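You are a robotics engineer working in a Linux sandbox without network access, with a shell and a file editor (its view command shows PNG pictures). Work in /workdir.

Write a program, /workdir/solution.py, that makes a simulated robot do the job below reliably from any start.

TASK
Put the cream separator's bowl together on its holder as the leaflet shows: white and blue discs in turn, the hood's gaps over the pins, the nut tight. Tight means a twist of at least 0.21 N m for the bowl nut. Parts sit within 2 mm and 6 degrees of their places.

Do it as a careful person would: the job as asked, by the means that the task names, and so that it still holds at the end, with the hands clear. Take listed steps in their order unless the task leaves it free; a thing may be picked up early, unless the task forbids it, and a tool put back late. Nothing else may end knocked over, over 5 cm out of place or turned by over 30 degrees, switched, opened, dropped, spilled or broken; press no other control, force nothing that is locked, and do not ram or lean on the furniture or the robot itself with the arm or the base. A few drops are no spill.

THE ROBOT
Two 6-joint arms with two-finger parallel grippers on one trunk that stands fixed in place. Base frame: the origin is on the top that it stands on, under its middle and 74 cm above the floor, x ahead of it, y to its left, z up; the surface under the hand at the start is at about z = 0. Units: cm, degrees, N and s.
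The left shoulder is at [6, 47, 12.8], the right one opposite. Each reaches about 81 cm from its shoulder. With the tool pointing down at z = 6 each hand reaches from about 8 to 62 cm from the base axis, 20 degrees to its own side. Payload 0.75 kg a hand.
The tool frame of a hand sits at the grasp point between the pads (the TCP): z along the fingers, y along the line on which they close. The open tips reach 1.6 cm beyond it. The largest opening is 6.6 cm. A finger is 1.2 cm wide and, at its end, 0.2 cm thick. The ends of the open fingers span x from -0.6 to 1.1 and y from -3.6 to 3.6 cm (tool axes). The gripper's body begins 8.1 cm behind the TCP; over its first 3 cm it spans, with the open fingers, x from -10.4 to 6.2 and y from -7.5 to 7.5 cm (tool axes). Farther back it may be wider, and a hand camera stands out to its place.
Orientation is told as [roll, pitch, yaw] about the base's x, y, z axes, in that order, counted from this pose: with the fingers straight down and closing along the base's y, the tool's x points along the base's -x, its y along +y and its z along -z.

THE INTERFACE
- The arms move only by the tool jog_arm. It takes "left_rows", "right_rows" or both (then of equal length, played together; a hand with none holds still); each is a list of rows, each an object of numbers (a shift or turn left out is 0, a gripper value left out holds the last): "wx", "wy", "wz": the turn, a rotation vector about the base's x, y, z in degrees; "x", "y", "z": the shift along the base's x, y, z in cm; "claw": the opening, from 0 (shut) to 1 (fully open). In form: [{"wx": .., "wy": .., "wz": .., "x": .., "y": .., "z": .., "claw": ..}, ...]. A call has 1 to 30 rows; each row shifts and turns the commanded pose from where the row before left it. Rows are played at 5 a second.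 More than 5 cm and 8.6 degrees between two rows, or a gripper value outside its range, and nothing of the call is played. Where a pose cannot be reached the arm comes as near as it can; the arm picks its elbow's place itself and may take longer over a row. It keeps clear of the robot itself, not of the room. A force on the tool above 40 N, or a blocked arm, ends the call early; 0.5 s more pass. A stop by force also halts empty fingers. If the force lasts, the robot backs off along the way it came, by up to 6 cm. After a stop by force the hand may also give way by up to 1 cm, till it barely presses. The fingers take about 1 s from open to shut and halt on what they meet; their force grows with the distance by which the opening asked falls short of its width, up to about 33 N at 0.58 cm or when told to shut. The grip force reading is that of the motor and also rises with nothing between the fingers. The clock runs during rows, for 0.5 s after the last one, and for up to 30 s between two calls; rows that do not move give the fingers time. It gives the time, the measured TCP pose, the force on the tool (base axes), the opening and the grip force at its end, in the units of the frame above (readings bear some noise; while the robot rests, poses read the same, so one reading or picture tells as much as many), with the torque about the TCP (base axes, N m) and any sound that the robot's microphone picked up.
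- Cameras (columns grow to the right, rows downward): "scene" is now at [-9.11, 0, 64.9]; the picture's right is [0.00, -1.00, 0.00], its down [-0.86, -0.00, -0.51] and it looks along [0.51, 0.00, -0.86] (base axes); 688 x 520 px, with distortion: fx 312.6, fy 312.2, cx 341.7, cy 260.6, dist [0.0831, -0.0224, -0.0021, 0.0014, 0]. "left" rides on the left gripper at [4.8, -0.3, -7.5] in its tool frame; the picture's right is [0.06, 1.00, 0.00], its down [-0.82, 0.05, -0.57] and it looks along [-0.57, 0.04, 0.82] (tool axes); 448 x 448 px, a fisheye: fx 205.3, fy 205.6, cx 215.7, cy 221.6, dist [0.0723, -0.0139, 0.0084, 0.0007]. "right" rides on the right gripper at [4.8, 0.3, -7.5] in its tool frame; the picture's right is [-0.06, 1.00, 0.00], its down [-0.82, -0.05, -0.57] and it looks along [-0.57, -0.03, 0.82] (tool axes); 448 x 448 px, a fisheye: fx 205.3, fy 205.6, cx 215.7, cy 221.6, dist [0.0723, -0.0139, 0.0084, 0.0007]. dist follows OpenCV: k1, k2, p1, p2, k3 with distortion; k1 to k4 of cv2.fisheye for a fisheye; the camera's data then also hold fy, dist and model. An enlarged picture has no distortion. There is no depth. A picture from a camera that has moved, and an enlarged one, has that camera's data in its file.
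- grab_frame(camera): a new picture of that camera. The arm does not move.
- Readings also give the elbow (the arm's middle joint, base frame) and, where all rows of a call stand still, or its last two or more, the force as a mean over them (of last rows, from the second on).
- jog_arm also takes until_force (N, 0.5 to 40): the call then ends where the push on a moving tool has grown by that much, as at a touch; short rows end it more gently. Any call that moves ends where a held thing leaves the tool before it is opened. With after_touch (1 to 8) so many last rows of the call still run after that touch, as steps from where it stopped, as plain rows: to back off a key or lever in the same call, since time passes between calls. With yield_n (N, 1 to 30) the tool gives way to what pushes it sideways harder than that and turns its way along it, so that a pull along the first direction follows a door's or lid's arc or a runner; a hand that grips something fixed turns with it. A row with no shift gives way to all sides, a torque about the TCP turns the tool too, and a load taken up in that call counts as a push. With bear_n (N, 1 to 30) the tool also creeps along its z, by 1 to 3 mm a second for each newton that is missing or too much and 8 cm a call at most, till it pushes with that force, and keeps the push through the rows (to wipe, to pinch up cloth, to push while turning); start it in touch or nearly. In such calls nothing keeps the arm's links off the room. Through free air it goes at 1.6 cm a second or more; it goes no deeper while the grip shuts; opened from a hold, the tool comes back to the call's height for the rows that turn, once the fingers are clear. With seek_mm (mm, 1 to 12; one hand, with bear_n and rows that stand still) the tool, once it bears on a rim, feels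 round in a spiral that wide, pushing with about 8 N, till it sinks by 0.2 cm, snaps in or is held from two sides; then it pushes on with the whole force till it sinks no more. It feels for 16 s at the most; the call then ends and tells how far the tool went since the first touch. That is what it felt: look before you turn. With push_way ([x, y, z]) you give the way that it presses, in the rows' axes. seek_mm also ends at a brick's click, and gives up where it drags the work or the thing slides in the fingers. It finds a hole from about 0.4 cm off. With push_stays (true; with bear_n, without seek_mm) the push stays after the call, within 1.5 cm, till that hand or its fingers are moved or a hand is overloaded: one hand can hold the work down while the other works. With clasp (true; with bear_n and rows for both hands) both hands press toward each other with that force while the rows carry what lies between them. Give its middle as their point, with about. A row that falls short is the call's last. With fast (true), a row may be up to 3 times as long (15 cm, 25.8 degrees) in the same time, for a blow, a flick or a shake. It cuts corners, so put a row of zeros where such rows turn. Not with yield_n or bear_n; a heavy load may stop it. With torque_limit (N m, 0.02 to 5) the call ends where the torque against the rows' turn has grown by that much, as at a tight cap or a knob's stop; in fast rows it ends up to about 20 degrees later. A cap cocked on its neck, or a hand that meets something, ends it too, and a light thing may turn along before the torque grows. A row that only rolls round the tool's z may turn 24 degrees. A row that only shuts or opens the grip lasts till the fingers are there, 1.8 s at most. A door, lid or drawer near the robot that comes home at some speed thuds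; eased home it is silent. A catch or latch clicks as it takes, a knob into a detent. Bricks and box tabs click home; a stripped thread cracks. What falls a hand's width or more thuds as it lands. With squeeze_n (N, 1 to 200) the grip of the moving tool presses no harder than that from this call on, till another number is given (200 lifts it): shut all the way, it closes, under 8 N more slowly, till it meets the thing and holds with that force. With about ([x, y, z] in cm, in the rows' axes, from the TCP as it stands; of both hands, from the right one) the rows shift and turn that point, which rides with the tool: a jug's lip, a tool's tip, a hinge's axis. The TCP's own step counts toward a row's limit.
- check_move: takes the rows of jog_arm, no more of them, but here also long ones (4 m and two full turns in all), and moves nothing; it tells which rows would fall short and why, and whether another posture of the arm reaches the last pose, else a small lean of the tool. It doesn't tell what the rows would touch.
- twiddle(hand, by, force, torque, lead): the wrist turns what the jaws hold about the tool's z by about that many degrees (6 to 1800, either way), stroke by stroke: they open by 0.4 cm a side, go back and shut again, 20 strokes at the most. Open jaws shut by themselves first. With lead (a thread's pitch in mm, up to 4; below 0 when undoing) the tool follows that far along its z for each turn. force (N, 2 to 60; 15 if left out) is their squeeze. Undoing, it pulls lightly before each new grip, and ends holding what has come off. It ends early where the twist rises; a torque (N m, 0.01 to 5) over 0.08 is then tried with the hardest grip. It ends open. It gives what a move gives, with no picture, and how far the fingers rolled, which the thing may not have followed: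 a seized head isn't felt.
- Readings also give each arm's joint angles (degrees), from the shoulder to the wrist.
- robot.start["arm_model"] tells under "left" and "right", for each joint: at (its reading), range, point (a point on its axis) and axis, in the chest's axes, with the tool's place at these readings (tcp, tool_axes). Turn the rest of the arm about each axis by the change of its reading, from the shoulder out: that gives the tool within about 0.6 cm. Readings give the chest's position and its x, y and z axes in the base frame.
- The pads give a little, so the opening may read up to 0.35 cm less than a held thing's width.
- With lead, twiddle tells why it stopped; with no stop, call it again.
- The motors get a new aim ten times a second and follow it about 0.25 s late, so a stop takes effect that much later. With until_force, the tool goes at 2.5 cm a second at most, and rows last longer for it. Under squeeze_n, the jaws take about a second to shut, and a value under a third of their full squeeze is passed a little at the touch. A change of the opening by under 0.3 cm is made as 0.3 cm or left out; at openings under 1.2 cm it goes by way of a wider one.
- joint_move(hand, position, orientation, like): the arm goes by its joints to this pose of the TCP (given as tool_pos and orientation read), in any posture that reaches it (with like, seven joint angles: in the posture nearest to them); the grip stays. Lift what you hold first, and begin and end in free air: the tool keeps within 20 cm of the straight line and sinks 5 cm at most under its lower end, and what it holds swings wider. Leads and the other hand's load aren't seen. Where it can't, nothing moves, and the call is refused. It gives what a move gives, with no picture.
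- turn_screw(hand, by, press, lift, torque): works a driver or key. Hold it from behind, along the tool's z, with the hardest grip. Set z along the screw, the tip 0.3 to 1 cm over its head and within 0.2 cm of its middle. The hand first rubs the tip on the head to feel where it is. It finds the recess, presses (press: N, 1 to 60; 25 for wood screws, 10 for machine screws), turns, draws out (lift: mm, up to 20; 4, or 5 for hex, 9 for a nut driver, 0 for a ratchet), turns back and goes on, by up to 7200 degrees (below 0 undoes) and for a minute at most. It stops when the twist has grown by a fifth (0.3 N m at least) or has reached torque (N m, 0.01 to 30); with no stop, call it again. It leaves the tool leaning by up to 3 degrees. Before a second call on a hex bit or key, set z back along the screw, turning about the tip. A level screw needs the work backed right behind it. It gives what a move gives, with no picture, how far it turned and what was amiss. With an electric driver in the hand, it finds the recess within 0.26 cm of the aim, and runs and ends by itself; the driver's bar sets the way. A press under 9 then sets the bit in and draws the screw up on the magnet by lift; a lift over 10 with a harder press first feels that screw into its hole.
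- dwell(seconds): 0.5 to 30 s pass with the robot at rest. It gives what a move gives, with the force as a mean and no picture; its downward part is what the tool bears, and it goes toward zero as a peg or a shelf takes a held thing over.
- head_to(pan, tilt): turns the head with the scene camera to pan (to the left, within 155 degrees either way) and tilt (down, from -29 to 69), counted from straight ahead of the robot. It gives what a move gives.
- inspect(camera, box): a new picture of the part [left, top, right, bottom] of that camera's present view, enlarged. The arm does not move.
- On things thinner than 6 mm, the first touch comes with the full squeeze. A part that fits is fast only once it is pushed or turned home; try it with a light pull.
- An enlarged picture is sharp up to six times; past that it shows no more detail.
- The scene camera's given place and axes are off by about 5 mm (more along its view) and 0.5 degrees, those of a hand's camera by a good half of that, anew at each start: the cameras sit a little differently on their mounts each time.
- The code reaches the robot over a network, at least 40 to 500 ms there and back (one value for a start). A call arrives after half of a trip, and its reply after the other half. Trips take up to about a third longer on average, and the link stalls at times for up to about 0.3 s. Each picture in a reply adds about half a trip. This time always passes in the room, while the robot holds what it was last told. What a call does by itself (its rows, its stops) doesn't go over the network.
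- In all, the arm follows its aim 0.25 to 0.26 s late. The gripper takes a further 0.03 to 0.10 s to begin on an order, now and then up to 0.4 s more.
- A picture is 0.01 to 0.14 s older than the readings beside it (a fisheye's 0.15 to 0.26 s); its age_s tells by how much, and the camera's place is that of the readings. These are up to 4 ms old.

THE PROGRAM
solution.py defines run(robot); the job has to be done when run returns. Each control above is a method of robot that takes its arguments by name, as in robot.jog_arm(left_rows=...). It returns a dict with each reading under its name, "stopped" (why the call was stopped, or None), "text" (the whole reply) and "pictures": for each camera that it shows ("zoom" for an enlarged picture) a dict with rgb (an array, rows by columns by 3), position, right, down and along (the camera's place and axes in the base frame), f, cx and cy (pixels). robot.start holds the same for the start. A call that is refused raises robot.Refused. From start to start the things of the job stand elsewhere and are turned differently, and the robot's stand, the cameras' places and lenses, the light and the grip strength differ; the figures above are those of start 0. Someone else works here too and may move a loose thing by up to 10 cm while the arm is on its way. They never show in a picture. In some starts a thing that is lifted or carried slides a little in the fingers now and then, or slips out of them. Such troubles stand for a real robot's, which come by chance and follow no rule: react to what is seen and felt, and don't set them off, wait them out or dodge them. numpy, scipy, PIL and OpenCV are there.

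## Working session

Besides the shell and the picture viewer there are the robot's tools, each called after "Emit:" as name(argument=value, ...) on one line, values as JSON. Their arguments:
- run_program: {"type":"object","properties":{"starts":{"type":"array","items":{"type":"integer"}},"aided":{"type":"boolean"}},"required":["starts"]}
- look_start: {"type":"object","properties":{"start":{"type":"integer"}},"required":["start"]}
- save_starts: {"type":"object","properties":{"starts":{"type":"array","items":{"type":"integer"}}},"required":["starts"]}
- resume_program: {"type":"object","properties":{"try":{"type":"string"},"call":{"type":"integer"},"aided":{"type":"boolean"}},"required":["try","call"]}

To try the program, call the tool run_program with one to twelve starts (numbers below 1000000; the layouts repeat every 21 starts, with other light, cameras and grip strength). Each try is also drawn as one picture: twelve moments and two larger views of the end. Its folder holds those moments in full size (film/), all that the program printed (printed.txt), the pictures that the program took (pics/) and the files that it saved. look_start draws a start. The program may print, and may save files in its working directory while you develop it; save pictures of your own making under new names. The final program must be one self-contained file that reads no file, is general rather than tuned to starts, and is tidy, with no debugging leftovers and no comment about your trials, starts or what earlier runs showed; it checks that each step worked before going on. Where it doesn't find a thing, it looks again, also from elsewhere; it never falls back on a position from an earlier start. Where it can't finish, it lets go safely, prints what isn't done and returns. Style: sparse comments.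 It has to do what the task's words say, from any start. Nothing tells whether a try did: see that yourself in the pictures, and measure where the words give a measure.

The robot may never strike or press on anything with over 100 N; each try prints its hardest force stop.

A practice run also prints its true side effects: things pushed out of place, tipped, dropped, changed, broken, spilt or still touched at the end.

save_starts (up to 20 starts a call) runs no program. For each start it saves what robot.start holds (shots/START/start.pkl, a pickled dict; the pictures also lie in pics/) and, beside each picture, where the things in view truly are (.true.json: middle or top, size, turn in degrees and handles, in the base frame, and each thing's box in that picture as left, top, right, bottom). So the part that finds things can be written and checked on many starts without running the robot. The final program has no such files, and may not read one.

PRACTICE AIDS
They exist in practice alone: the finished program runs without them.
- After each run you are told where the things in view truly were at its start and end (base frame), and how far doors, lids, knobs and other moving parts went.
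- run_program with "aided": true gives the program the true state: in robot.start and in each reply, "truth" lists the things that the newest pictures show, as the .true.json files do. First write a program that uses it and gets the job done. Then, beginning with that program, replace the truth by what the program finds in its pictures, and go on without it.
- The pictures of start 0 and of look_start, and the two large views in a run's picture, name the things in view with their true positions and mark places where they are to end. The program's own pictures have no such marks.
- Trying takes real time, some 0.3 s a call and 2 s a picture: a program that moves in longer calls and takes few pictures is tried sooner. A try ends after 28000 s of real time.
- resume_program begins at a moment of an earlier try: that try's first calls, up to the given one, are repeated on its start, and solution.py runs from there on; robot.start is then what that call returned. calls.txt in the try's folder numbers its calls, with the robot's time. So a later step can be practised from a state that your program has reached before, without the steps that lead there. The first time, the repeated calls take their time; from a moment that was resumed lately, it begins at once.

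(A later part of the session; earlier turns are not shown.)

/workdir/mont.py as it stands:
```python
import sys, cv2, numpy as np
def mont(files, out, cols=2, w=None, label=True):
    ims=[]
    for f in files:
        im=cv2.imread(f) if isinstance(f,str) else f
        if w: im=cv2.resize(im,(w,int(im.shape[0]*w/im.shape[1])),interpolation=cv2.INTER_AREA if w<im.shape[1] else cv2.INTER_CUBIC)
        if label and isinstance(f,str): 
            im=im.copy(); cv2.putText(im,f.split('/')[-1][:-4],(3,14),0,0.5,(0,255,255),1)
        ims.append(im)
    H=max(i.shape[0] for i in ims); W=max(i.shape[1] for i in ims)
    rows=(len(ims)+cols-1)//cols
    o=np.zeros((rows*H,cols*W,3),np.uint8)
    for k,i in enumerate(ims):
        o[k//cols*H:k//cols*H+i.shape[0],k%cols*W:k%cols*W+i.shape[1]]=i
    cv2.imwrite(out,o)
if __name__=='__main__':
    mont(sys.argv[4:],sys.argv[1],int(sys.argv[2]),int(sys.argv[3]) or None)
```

```bash
cd /workdir; cat runs/005_start0/printed.txt
```

```text
  err [-0.02  0.09  0.39] [ 0.4 -0.1 -0.2] [4.6, 3.6, 2.5] 2.3 None
  err [-0.15 -0.03  0.04] [0.3 0.1 0.2] [4.0, 4.1, 2.9] 3.3 None
  err [-0.11 -0.13  0.05] [-0.1 -0.   0.3] [-2.2, -0.7, -0.9] 4.3 None
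  err [-0.09 -0.13  0.02] [-0.1  0.  -0.1] [-3.1, -2.8, -2.0] 5.3 None
  err [-0.01 -0.05 -0.16] [-0.3  0.2 -0.1] [-3.2, -3.2, -3.0] 6.3 None
  err [ 0.1   0.05 -0.01] [ 0.   0.1 -0.1] [-5.5, -2.6, -2.9] 7.3 None
  err [0.11 0.05 0.  ] [ 0.   0.1 -0.1] [-2.9, -1.1, -2.1] 8.3 None
dwell
[ 30.13 -29.93  22.02] [0.1, 0.0, -0.1] [-2.3, -1.1, -1.9]
[ 30.14 -29.93  22.04] [0.1, 0.0, -0.1] [-0.8, -0.7, -1.8]
zero rows
[ 30.14 -29.93  22.04] [0.1, 0.0, -0.1] [-1.2, -0.2, -0.3]
[ 30.14 -29.88  22.05] [0.1, 0.0, -0.1] [-1.1, 0.2, -1.4]
x
0.1 [0.01 0.   0.01] [0.1, 0.0, -0.1] [-2.9, -1.9, -3.6] [35.3, -12.0, 0.0, 104.5, 0.1, 87.4, 35.3]
0.1 [ 0.04  0.02 -0.03] [0.1, 0.1, -0.1] [-5.3, -2.5, -3.0] [35.3, -11.8, 0.0, 104.5, 0.1, 87.4, 35.3]
0.1 [ 0.04  0.01 -0.02] [0.0, 0.1, -0.1] [-5.0, -2.1, -3.3] [35.3, -11.8, 0.0, 104.4, 0.1, 87.4, 35.3]
0.1 [ 0.14  0.03 -0.05] [0.0, 0.1, -0.1] [-5.2, -1.8, -2.9] [35.2, -11.6, 0.0, 104.3, 0.1, 87.4, 35.2]
0.1 [ 0.26  0.02 -0.06] [0.0, 0.2, -0.1] [-5.2, -2.3, -2.2] [35.0, -11.4, 0.0, 104.1, 0.1, 87.4, 35.1]
0.1 [ 0.47  0.07 -0.06] [0.3, -0.2, -0.1] [-3.8, -1.1, -2.8] [34.9, -11.3, 0.0, 104.1, 0.1, 86.9, 34.9]
0.1 [ 0.49  0.06 -0.05] [0.3, -0.3, -0.1] [-4.1, -1.1, -3.7] [34.9, -11.3, 0.0, 104.1, 0.1, 86.9, 34.9]
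0.1 [0.59 0.12 0.01] [0.4, -0.4, -0.1] [-6.4, -1.9, -4.0] [34.8, -11.2, 0.0, 103.8, 0.1, 87.0, 34.9]
0.1 [0.63 0.08 0.03] [0.4, -0.4, -0.1] [-3.8, -1.9, -2.8] [34.7, -11.2, 0.0, 103.7, 0.1, 87.0, 34.7]
0.1 [0.77 0.02 0.02] [0.4, -0.3, -0.1] [-4.3, -2.2, -3.5] [34.4, -11.1, 0.0, 103.6, 0.1, 87.0, 34.5]
-0.1 [0.79 0.03 0.01] [0.4, -0.3, -0.1] [-2.8, -1.4, -2.3] [34.4, -11.0, 0.0, 103.6, 0.1, 87.0, 34.5]
-0.1 [0.8  0.03 0.02] [0.4, -0.3, -0.1] [-0.8, -0.1, -0.3] [34.4, -11.0, 0.0, 103.6, 0.1, 87.0, 34.5]
-0.1 [0.8  0.02 0.02] [0.4, -0.4, -0.1] [0.2, -0.3, -0.9] [34.4, -11.0, 0.0, 103.6, 0.1, 87.0, 34.5]
-0.1 [0.8  0.02 0.02] [0.4, -0.4, -0.1] [2.3, 0.3, 1.2] [34.4, -11.0, 0.0, 103.6, 0.1, 87.0, 34.5]
-0.1 [0.79 0.02 0.02] [0.4, -0.3, -0.1] [4.4, 2.8, 2.0] [34.4, -11.0, 0.0, 103.6, 0.1, 87.0, 34.5]
-0.1 [0.74 0.04 0.02] [0.4, -0.3, -0.1] [5.4, 2.4, 2.1] [34.5, -11.1, 0.0, 103.7, 0.1, 87.0, 34.5]
-0.1 [ 0.69  0.07 -0.01] [0.4, -0.4, -0.1] [4.7, 2.0, 1.9] [34.6, -11.1, 0.0, 103.7, 0.1, 87.0, 34.6]
-0.1 [0.54 0.09 0.01] [0.4, -0.4, -0.1] [6.1, 3.3, 1.8] [34.8, -11.4, 0.0, 103.9, 0.1, 87.0, 34.8]
-0.1 [0.38 0.03 0.04] [0.4, -0.4, -0.1] [6.4, 2.7, 1.9] [34.9, -11.7, 0.0, 104.2, 0.1, 87.0, 34.9]
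-0.1 [0.36 0.03 0.03] [0.4, -0.4, -0.1] [5.2, 2.2, 1.9] [34.9, -11.7, 0.0, 104.2, 0.1, 87.0, 34.9]
-0.1 [0.21 0.11 0.05] [0.4, -0.4, -0.1] [6.0, 2.8, 2.4] [35.2, -11.8, 0.0, 104.4, 0.1, 87.0, 35.2]
-0.1 [0.2  0.1  0.05] [0.4, -0.4, -0.1] [5.0, 2.0, 2.0] [35.2, -11.9, 0.0, 104.4, 0.1, 87.0, 35.2]
-0.1 [0.05 0.14 0.03] [0.4, -0.4, -0.1] [5.7, 2.3, 1.5] [35.4, -12.1, 0.0, 104.6, 0.1, 87.0, 35.5]
-0.1 [-0.02  0.1   0.05] [0.4, -0.4, -0.1] [6.3, 2.7, 2.1] [35.4, -12.2, 0.0, 104.7, 0.1, 87.0, 35.5]
0.1 [-0.03  0.1   0.05] [0.4, -0.4, -0.1] [4.2, 2.5, 1.4] [35.4, -12.2, 0.0, 104.7, 0.1, 87.0, 35.5]
0.1 [-0.04  0.1   0.04] [0.4, -0.4, -0.1] [2.9, 2.2, 0.6] [35.5, -12.2, 0.0, 104.8, 0.1, 87.0, 35.5]
0.1 [-0.05  0.1   0.04] [0.4, -0.4, -0.1] [1.8, 1.1, -0.3] [35.5, -12.2, 0.0, 104.8, 0.1, 87.0, 35.5]
0.1 [-0.05  0.1   0.04] [0.4, -0.4, -0.1] [-2.3, -0.9, -2.4] [35.5, -12.2, 0.0, 104.8, 0.1, 87.0, 35.5]
y
0.1 [0.01 0.   0.01] [0.4, -0.4, -0.1] [-1.7, -1.2, -0.9] [35.5, -12.2, 0.0, 104.8, 0.1, 87.0, 35.5]
0.1 [0.01 0.   0.02] [0.4, -0.4, -0.1] [-1.8, -1.6, -2.2] [35.5, -12.2, 0.0, 104.7, 0.1, 87.0, 35.5]
0.1 [ 0.05  0.04 -0.03] [0.3, -0.3, -0.1] [-3.6, -3.6, -2.4] [35.5, -12.1, 0.0, 104.7, 0.1, 87.0, 35.5]
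0.1 [ 0.01  0.1  -0.06] [0.3, -0.3, -0.1] [-3.3, -3.3, -3.6] [35.6, -12.0, 0.0, 104.6, 0.1, 87.0, 35.7]
0.1 [-0.04  0.28 -0.11] [0.3, -0.2, -0.1] [-4.1, -4.3, -3.3] [35.9, -11.9, 0.0, 104.6, 0.1, 87.0, 36.0]
0.1 [-0.03  0.3  -0.1 ] [0.3, -0.2, -0.1] [-3.3, -3.6, -3.6] [36.0, -11.9, 0.0, 104.5, 0.1, 87.0, 36.0]
0.1 [0.05 0.48 0.01] [0.4, -0.4, -0.1] [-3.0, -3.3, -3.8] [36.1, -11.6, 0.0, 104.1, 0.1, 87.0, 36.2]
0.1 [0.06 0.55 0.  ] [0.4, -0.3, -0.1] [-4.1, -4.3, -3.0] [36.3, -11.5, 0.0, 104.1, 0.1, 87.0, 36.3]
0.1 [ 0.04  0.62 -0.03] [0.3, -0.3, -0.1] [-4.3, -3.6, -3.5] [36.4, -11.5, 0.0, 104.0, 0.1, 87.0, 36.4]
0.1 [-0.01  0.69 -0.04] [0.3, -0.3, -0.1] [-2.9, -4.0, -3.3] [36.6, -11.4, 0.0, 104.0, 0.1, 87.0, 36.6]
-0.1 [ 0.    0.7  -0.02] [0.3, -0.3, -0.1] [-2.4, -3.5, -2.9] [36.6, -11.4, 0.0, 104.0, 0.1, 87.0, 36.6]
-0.1 [ 0.01  0.71 -0.02] [0.4, -0.3, -0.1] [-1.3, -0.3, -1.2] [36.6, -11.4, 0.0, 104.0, 0.1, 87.0, 36.6]
-0.1 [ 0.02  0.71 -0.01] [0.4, -0.3, -0.1] [-0.3, 0.3, 0.3] [36.6, -11.4, 0.0, 103.9, 0.1, 87.0, 36.6]
-0.1 [ 0.02  0.7  -0.01] [0.4, -0.3, -0.1] [0.9, 1.8, -0.5] [36.5, -11.4, 0.0, 103.9, 0.1, 87.0, 36.6]
-0.1 [ 0.07  0.57 -0.02] [0.3, -0.3, -0.1] [0.9, 1.8, -1.4] [36.3, -11.4, 0.0, 103.9, 0.1, 87.1, 36.4]
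-0.1 [ 0.07  0.56 -0.01] [0.3, -0.3, -0.1] [1.5, 2.0, -0.5] [36.3, -11.4, 0.0, 103.9, 0.1, 87.1, 36.4]
-0.1 [ 0.09  0.52 -0.01] [0.3, -0.3, -0.1] [4.6, 4.1, 1.3] [36.2, -11.4, 0.0, 103.9, 0.1, 87.1, 36.3]
-0.1 [0.13 0.4  0.03] [0.3, -0.3, -0.1] [4.4, 4.6, 2.0] [36.0, -11.5, 0.0, 104.0, 0.1, 87.1, 36.0]
-0.1 [ 0.16  0.33 -0.01] [0.3, -0.3, -0.1] [4.7, 3.7, 2.5] [35.8, -11.5, 0.0, 104.0, 0.1, 87.1, 35.9]
-0.1 [0.11 0.2  0.04] [0.3, -0.3, -0.1] [3.7, 3.8, 2.6] [35.7, -11.8, 0.0, 104.3, 0.1, 87.1, 35.8]
-0.1 [0.16 0.08 0.03] [0.3, -0.3, -0.1] [4.8, 5.0, 2.2] [35.4, -11.9, 0.0, 104.3, 0.1, 87.1, 35.5]
-0.1 [ 0.12 -0.04  0.05] [0.3, -0.3, -0.1] [4.9, 4.6, 1.9] [35.3, -12.1, 0.0, 104.5, 0.1, 87.1, 35.4]
-0.1 [ 0.11 -0.05  0.04] [0.3, -0.3, -0.1] [3.8, 3.6, 2.7] [35.3, -12.1, 0.0, 104.5, 0.1, 87.1, 35.4]
-0.1 [ 0.12 -0.21  0.03] [0.3, -0.3, -0.1] [4.8, 3.8, 1.4] [35.0, -12.3, 0.0, 104.7, 0.1, 87.1, 35.1]
0.1 [ 0.1  -0.23  0.02] [0.3, -0.3, -0.1] [0.8, 1.3, 0.9] [35.0, -12.3, 0.0, 104.8, 0.1, 87.1, 35.0]
0.1 [ 0.1  -0.23  0.03] [0.3, -0.3, -0.1] [0.5, 0.0, -0.8] [35.0, -12.3, 0.0, 104.8, 0.1, 87.1, 35.0]
0.1 [ 0.12 -0.22  0.03] [0.4, -0.4, -0.1] [1.5, -0.2, 0.4] [35.0, -12.3, 0.0, 104.8, 0.1, 87.0, 35.0]
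0.1 [ 0.09 -0.18  0.03] [0.4, -0.4, -0.1] [-0.5, -1.9, -0.7] [35.1, -12.3, 0.0, 104.8, 0.1, 87.0, 35.1]
z
0.1 [0.   0.01 0.  ] [0.4, -0.4, -0.1] [-1.2, -1.9, -1.6] [35.1, -12.3, 0.0, 104.8, 0.1, 87.0, 35.1]
0.1 [-0.04 -0.04  0.01] [0.3, -0.3, -0.1] [-2.2, -2.0, -2.8] [35.1, -12.3, 0.0, 104.7, 0.1, 87.2, 35.1]
0.1 [-0.13 -0.01  0.07] [0.2, -0.1, -0.1] [-2.9, -3.3, -3.7] [35.2, -12.3, 0.0, 104.7, 0.1, 87.4, 35.2]
0.1 [-0.08  0.03  0.18] [0.3, -0.2, -0.1] [-3.2, -2.9, -4.5] [35.2, -12.3, 0.0, 104.5, 0.1, 87.5, 35.2]
0.1 [-0.09  0.    0.24] [0.2, -0.2, -0.1] [-3.0, -2.9, -3.1] [35.2, -12.3, 0.0, 104.3, 0.1, 87.7, 35.2]
0.1 [-0.09  0.    0.39] [0.2, -0.2, -0.1] [-2.9, -1.8, -3.9] [35.2, -12.3, 0.0, 104.1, 0.1, 88.0, 35.2]
0.1 [-0.09  0.    0.43] [0.2, -0.2, -0.1] [-3.0, -1.7, -3.5] [35.2, -12.3, 0.0, 104.0, 0.1, 88.1, 35.2]
0.1 [-0.09  0.    0.55] [0.2, -0.2, -0.1] [-3.3, -1.5, -4.0] [35.2, -12.3, 0.0, 103.7, 0.1, 88.3, 35.3]
0.1 [-0.1   0.    0.59] [0.2, -0.2, -0.1] [-3.3, -2.6, -4.7] [35.2, -12.3, 0.0, 103.6, 0.1, 88.4, 35.3]
0.1 [-0.12  0.01  0.71] [0.2, -0.1, -0.1] [-2.2, -3.0, -3.5] [35.2, -12.3, 0.0, 103.4, 0.1, 88.7, 35.3]
-0.1 [-0.11  0.02  0.73] [0.2, -0.2, -0.1] [-2.3, -1.9, -3.2] [35.2, -12.3, 0.0, 103.4, 0.1, 88.7, 35.3]
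-0.1 [-0.07  0.05  0.74] [0.3, -0.3, -0.1] [0.3, -1.3, -0.4] [35.2, -12.3, 0.0, 103.3, 0.1, 88.6, 35.3]
-0.1 [0.   0.08 0.75] [0.4, -0.4, -0.1] [-0.6, -0.9, -0.3] [35.2, -12.3, 0.0, 103.3, 0.1, 88.4, 35.3]
-0.1 [0.09 0.16 0.73] [0.6, -0.7, -0.1] [1.1, 1.0, 3.2] [35.2, -12.3, 0.0, 103.4, 0.1, 88.0, 35.3]
-0.1 [0.1  0.17 0.72] [0.6, -0.7, -0.1] [1.7, 1.1, 3.1] [35.2, -12.3, 0.0, 103.4, 0.1, 88.0, 35.3]
-0.1 [0.1  0.16 0.64] [0.7, -0.8, -0.1] [2.1, 1.0, 3.6] [35.3, -12.3, 0.0, 103.5, 0.1, 87.8, 35.3]
-0.1 [0.13 0.19 0.57] [0.7, -0.8, -0.1] [1.0, -0.4, 2.3] [35.3, -12.3, 0.0, 103.6, 0.1, 87.6, 35.3]
-0.1 [0.1  0.14 0.51] [0.6, -0.7, -0.1] [2.5, 0.9, 2.5] [35.3, -12.3, 0.0, 103.8, 0.1, 87.5, 35.3]
-0.1 [0.1  0.18 0.43] [0.7, -0.8, -0.1] [2.1, 0.5, 2.9] [35.3, -12.3, 0.0, 104.0, 0.1, 87.4, 35.3]
-0.1 [0.09 0.17 0.3 ] [0.6, -0.7, -0.1] [2.1, 1.4, 3.3] [35.3, -12.3, 0.0, 104.2, 0.1, 87.2, 35.3]
-0.1 [0.04 0.14 0.14] [0.6, -0.6, -0.1] [2.4, 1.4, 2.1] [35.3, -12.3, 0.0, 104.5, 0.1, 87.0, 35.3]
-0.1 [0.06 0.16 0.13] [0.6, -0.7, -0.1] [1.7, 1.1, 2.5] [35.3, -12.3, 0.0, 104.5, 0.1, 86.9, 35.3]
-0.1 [ 0.05  0.14 -0.05] [0.6, -0.7, -0.1] [2.0, 2.0, 2.3] [35.3, -12.3, 0.0, 104.8, 0.1, 86.6, 35.3]
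-0.1 [ 0.05  0.13 -0.23] [0.6, -0.7, -0.1] [2.6, 1.3, 3.2] [35.3, -12.3, 0.0, 105.1, 0.1, 86.3, 35.3]
0.1 [ 0.05  0.13 -0.24] [0.6, -0.6, -0.1] [0.8, 0.5, 0.9] [35.3, -12.3, 0.0, 105.2, 0.1, 86.3, 35.3]
0.1 [ 0.03  0.11 -0.25] [0.5, -0.6, -0.1] [0.3, 0.7, -0.7] [35.3, -12.3, 0.0, 105.2, 0.1, 86.4, 35.3]
0.1 [-0.1   0.04 -0.2 ] [0.3, -0.3, -0.1] [-3.0, -1.9, -1.7] [35.3, -12.3, 0.0, 105.2, 0.1, 86.7, 35.3]
0.1 [-0.15  0.01 -0.2 ] [0.2, -0.1, -0.1] [-2.3, -1.1, -3.6] [35.3, -12.3, 0.0, 105.1, 0.1, 87.0, 35.3]
real 110.78942131996155 100.0
to [25, -10, 18.0]
  err [ 0.15 -0.19 -0.16] [-0.1   0.17 -0.7 ] [-2.5, -5.6, -2.1] 102.7 None
  err [ 0.06  0.02 -0.01] [ 0.09  0.05 -0.1 ] [-3.0, -6.6, -3.0] 103.7 None
  err [-0.03  0.09 -0.02] [ 0.01 -0.22  0.2 ] [-3.4, -7.4, -1.9] 104.7 None
  err [-0.05  0.05 -0.01] [-0.04 -0.14  0.3 ] [-3.0, -6.9, -1.8] 105.7 None
  err [-0.05  0.07  0.  ] [-0.04 -0.14  0.4 ] [-0.4, -0.7, 0.4] 106.7 None
  err [-0.18  0.05  0.05] [-0.03  0.45  0.2 ] [-2.7, -6.9, -3.1] 107.7 None
  err [-0.04  0.15  0.07] [0.35 0.2  0.1 ] [-1.4, -0.9, 0.0] 108.7 None
to [35, -40, 10.0]
  err [0.21 0.03 0.41] [ 0.77 -0.14 -0.4 ] [2.9, 0.4, 1.0] 112.3 None
  err [ 0.11 -0.17  0.16] [ 0.24 -0.21 -0.1 ] [0.4, -0.9, 3.5] 113.3 None
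  err [ 0.01 -0.01  0.  ] [ 0.24 -0.21  0.2 ] [1.4, -0.4, 1.9] 114.3 None
  err [-0.19  0.01 -0.22] [-0.3   0.52  0.1 ] [-2.5, -1.9, 0.5] 115.3 None
  err [-0.15  0.03 -0.22] [-0.25  0.43 -0.4 ] [0.5, 0.7, -0.7] 116.3 None
  err [-0.1   0.06 -0.18] [-0.2   0.35  0.  ] [-2.3, 1.1, -2.9] 117.3 None
  err [-0.04  0.07 -0.12] [-0.15  0.26  0.1 ] [0.7, 0.6, -2.8] 118.3 None
to [25, -10, 18.0]
  err [ 0.43 -0.33  0.14] [-0.43 -1.06  0.39] [-3.8, -7.4, -3.9] 121.9 None
  err [ 0.22 -0.06  0.11] [-0.2  -0.46 -0.  ] [-2.3, -7.3, -1.5] 122.9 None
  err [ 0.06  0.18 -0.01] [ 0.22  0.01 -0.4 ] [-0.2, -1.9, 1.1] 123.9 None
  err [-0.03  0.14 -0.04] [ 0.04  0.14 -0.3 ] [2.0, 1.5, 1.6] 124.9 None
  err [-0.03  0.1  -0.18] [-0.05  0.09 -0.2 ] [2.6, 4.7, 2.7] 125.9 None
  err [-0.08  0.04 -0.15] [-0.24  0.21  0.1 ] [1.6, 3.6, 1.2] 126.9 None
  err [-0.06  0.03 -0.15] [-0.24  0.21  0.3 ] [2.0, 5.8, 0.3] 127.9 None
real 141.41894817352295
```

```bash
cd /workdir; cat > explib.py <<'E'
import numpy as np, cv2, pickle, time
from scipy.spatial.transform import Rotation as Rot
R0=np.diag([-1.,1,-1])
def ori(o): return Rot.from_euler('xyz',o,degrees=True).as_matrix()@R0
def rv(R): return Rot.from_matrix(R).as_rotvec(degrees=True)
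LOG=[]
def log(tag,r,**k):
    LOG.append(dict(tag=tag,r=r,**k))
def dump():
    pickle.dump(LOG,open('log.pkl','wb'))
def proj(c,X):
    P=(np.atleast_2d(X)-c['position'])@np.array([c['right'],c['down'],c['along']]).T
    if c.get('model')=='fisheye':
        r=np.hypot(P[:,0],P[:,1]); t=np.arctan2(r,P[:,2]); k=c['dist']
        d=t*(1+k[0]*t**2+k[1]*t**4+k[2]*t**6+k[3]*t**8)/np.maximum(r,1e-9)
        return np.c_[c['f']*P[:,0]*d+c['cx'],c['fy']*P[:,1]*d+c['cy']]
    x,y=P[:,0]/P[:,2],P[:,1]/P[:,2]
    if c.get('model')=='radial':
        k1,k2,p1,p2,k3=c['dist']; r2=x*x+y*y; g=1+k1*r2+k2*r2**2+k3*r2**3
        x,y=x*g+2*p1*x*y+p2*(r2+2*x*x),y*g+p1*(r2+2*y*y)+2*p2*x*y
    return np.c_[c['f']*x+c['cx'],c.get('fy',c['f'])*y+c['cy']]
def zoom(robot,name,cam,X,rad,tag):
    d=np.linalg.norm(X-cam['position']); u=proj(cam,np.array(X))[0]; h=cam['f']*rad/d
    H,W=cam['rgb'].shape[:2]
    b=[int(max(0,u[0]-h)),int(max(0,u[1]-h)),int(min(W,u[0]+h)),int(min(H,u[1]+h))]
    try:
        r=robot.inspect(camera=name,box=b); log(tag,r,box=b); return r
    except Exception as e: print('zoom',e,b)
def truth(r,name): return [t for t in r['truth'] if t['name']==name]
class Arm:
    def __init__(s,robot,side):
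        s.robot,s.side=robot,side; s.read(robot.start); s.sh=np.array([6,47. if side=='left' else -47.,12.8]); s.cp,s.cR=s.p.copy(),s.R.copy()
    def read(s,r):
        s.r=r; s.p=np.array(r[s.side+'_tool_pos']); s.R=ori(r[s.side+'_orientation'])
    def rows(s,dp,dw,step=3.5,n=None):
        n=n or int(max(1,np.ceil(np.linalg.norm(dp)/step),np.ceil(np.linalg.norm(dw)/8)))
        return [dict(zip(('x','y','z','wx','wy','wz'),map(float,np.r_[dp,dw]/n)))]*n
    def jog(s,rows,**k):
        for i in range(0,len(rows),30):
            r=s.robot.jog_arm(**{s.side+'_rows':rows[i:i+30]},**k); s.read(r)
            for w in rows[i:i+30]:
                s.cp=s.cp+[w.get(a,0) for a in 'xyz']; s.cR=Rot.from_rotvec([w.get(a,0) for a in ('wx','wy','wz')],degrees=True).as_matrix()@s.cR
            log('jog',r,side=s.side,cp=s.cp.copy(),cR=s.cR.copy(),rows=rows[i:i+30],k=k)
            if r['stopped']: print('STOP',r['stopped']); break
        return r
    def go(s,p,R,it=0,v=False,step=3.5):
        p=np.array(p,float)
        for i in range(it+1):
            r=s.jog(s.rows(p-s.p,rv(R@s.R.T),step))
            if v: print('  err',np.round(s.p-p,2),np.round(rv(s.R@R.T),2),r[s.side+'_wrist_force'],r['t'],r['stopped'])
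    def az(s,p): return np.degrees(np.arctan2(p[1]-s.sh[1],p[0]-s.sh[0]))
    def pic(s,tag):
        r=s.robot.grab_frame(camera=s.side); log(tag,r,side=s.side,rd=s.r); return r['pictures'][s.side]
def pose(yaw,lean=0,roll=0): return Rot.from_euler('xyz',[roll,-lean,yaw],degrees=True).as_matrix()@R0
E
cat explib.py > solution.py; cat >> solution.py <<'E'
def run(robot):
    L,Rr=Arm(robot,'left'),Arm(robot,'right')
    log('start',robot.start)
    T={t['name']:np.array(t['centre']) for t in robot.start['truth']}
    def view(A,name,X,lean,dist,rad,up=0):
        yaw=A.az(X); R=pose(yaw,lean)
        look=R@np.array([-np.sin(np.radians(35+up)),0,np.cos(np.radians(35+up))])
        p=X-look*dist-R@np.array([4.8,0,-7.5])
        print(name,np.round(p,1))
        A.go(p,R,0)
        c=A.pic(name); zoom(robot,A.side,c,X,rad,name+'_z')
    L.go([30,30,24],pose(-30)); Rr.go([30,-30,24],pose(30))
    view(L,'base',T['bowl base'],0,22,8,-20)
    view(L,'base',T['bowl base'],35,22,8,-10)
    L.go(L.p+[0,0,8],L.R)
    view(L,'cone',T['distributor cone'],0,17,5,-15)
    view(L,'cone',T['distributor cone'],35,19,5,-10)
    L.go(L.p+[0,0,8],L.R)
    view(Rr,'hood',T['bowl hood'],0,20,7,-20)
    view(Rr,'hood',T['bowl hood'],35,22,7,-15)
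    Rr.go(Rr.p+[0,0,8],Rr.R)
    view(Rr,'nut',T['bowl nut'],0,14,3.5,-5)
    Rr.go(Rr.p+[0,0,6],Rr.R)
    view(Rr,'ring',T['sealing ring'],0,16,6,-10)
    Rr.go(Rr.p+[0,0,6],Rr.R)
    view(Rr,'red',T['red top disc'],0,16,5,-10)
    view(Rr,'red',T['red top disc'],35,20,5,-20)
    Rr.go(Rr.p+[0,0,6],Rr.R)
    view(Rr,'disc',np.array([17.8,-18.7,3]),0,16,5,-10)
    view(Rr,'disc',np.array([17.8,-18.7,3]),35,20,5,-20)
    Rr.go(Rr.p+[0,0,6],Rr.R)
    view(Rr,'holder',np.array([22.5,-5.5,1.5]),0,17,7,-10)
    Rr.go(Rr.p+[0,0,6],Rr.R)
    rng=np.random.default_rng(0)
    Rr.go([30,-40,24],pose(20))
    for A,sg in ((L,1),(Rr,-1)):
        for i in range(22):
            p=np.array([rng.uniform(22,34),sg*rng.uniform(0,34),rng.uniform(11,20)])
            A.go(p,pose(A.az(p)+rng.uniform(-70,70)*(i%2)+sg*20,rng.uniform(0,20)*(i%3==0)))
            A.pic('cal')
        A.go([30,sg*40,24],pose(0))
    for c in (0.9,0.7,0.5,0.3,0.15,0):
        r=Rr.jog([{'claw':c}]); print(c,r['right_opening'],r['right_finger_force'],r['t']); cam=Rr.pic('claw')
        if c in (0.9,0.3,0): log('clawz',robot.inspect(camera='right',box=[112,112,336,336]))
    dump()
E
```

```text
(no output)
```

Emit:
run_program(starts=[4], aided=true)

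```text
start 4: the program ran to its end; ended at 150 s after 155 calls; force stops 0; side effects: none; picture: runs/006_start4/film.png
truly, at the start (base frame, cm): bowl base middle [43.4, 29.9, 5.3], turned -148.0 degrees; sealing ring middle [28.4, -49.9, 1.5], turned -72.0 degrees; distributor cone middle [45.8, 13.2, 2.9], turned -52.0 degrees; white disc middle [19.8, 6.0, 3.0], turned -82.0 degrees; blue disc middle [19.6, -37.0, 3.0], turned -84.0 degrees; white disc middle [28.9, 7.3, 3.0], turned -82.0 degrees; blue disc middle [18.5, 15.1, 3.0], turned -82.0 degrees; white disc middle [18.7, -27.9, 3.0], turned -84.0 degrees; blue disc middle [27.0, -17.8, 3.0], turned -84.0 degrees; white disc middle [17.8, -18.7, 3.0], turned -84.0 degrees; blue disc middle [17.2, 24.2, 3.0], turned -82.0 degrees; white disc middle [27.6, 16.4, 3.0], turned -82.0 degrees; red top disc middle [27.8, -27.0, 3.7], turned -84.0 degrees; bowl hood middle [44.4, -16.7, 3.6], turned -111.0 degrees; bowl nut middle [41.9, -42.7, 0.7], turned -1.0 degrees; drying board middle [23.1, 15.7, 2.3], turned -82.0 degrees
truly, at the end (base frame, cm): bowl base middle [43.4, 29.9, 5.3], turned -148.0 degrees; sealing ring middle [28.4, -49.9, 1.5], turned -72.0 degrees; distributor cone middle [45.8, 13.2, 2.9], turned -52.0 degrees; white disc middle [19.8, 6.0, 3.0], turned -82.0 degrees; blue disc middle [19.6, -37.0, 3.0], turned -84.0 degrees; white disc middle [28.9, 7.3, 3.0], turned -82.0 degrees; blue disc middle [18.5, 15.1, 3.0], turned -82.0 degrees; white disc middle [18.7, -27.9, 3.0], turned -84.0 degrees; blue disc middle [27.0, -17.8, 3.0], turned -84.0 degrees; white disc middle [17.8, -18.7, 3.0], turned -84.0 degrees; blue disc middle [17.2, 24.2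, 3.0], turned -82.0 degrees; white disc middle [27.6, 16.4, 3.0], turned -82.0 degrees; red top disc middle [27.8, -27.0, 3.7], turned -84.0 degrees; bowl hood middle [44.4, -16.7, 3.6], turned -111.0 degrees; bowl nut middle [41.9, -42.7, 0.7], turned -1.0 degrees; bowl rest middle [26.5, 38.0, 1.0], turned -90.0 degrees
base [42.6 30.3 19.1]
base [33.6 34.4 12.9]
cone [45.  13.9 11.4]
cone [39.5 18.5  9. ]
hood [ 44.1 -16.9  15.4]
hood [ 36.7 -22.8  12.8]
nut [ 39.7 -43.    5.3]
ring [ 26.5 -49.6   8.5]
red [ 26.4 -28.3  10.7]
red [ 22.6 -31.8  13.2]
disc [ 17.  -20.5  10. ]
disc [ 15.1 -25.2  12.5]
holder [21.6 -7.7  9.4]
0.9 5.91 0.1 143.7
0.7 4.59 0.1 144.9
0.5 3.29 0.0 146.1
0.3 2.0 0.1 147.2
0.15 1.0 0.1 148.6
0 0.0 21.6 149.7
```

```bash
cd /workdir; ls runs/006_start4; P=runs/006_start4/pics; ls $P/*zoom.png | wc -l; python3 mont.py pics/a.png 4 0 $(ls $P/*zoom.png | head -12); python3 mont.py pics/b.png 4 0 $(ls $P/*zoom.png | tail -4) $(ls $P/*right.png | tail -6) $(ls $P/*left.png | tail -2)
```

```text
calls.txt
film
film.png
log.pkl
pics
printed.txt
solution.py
16
```

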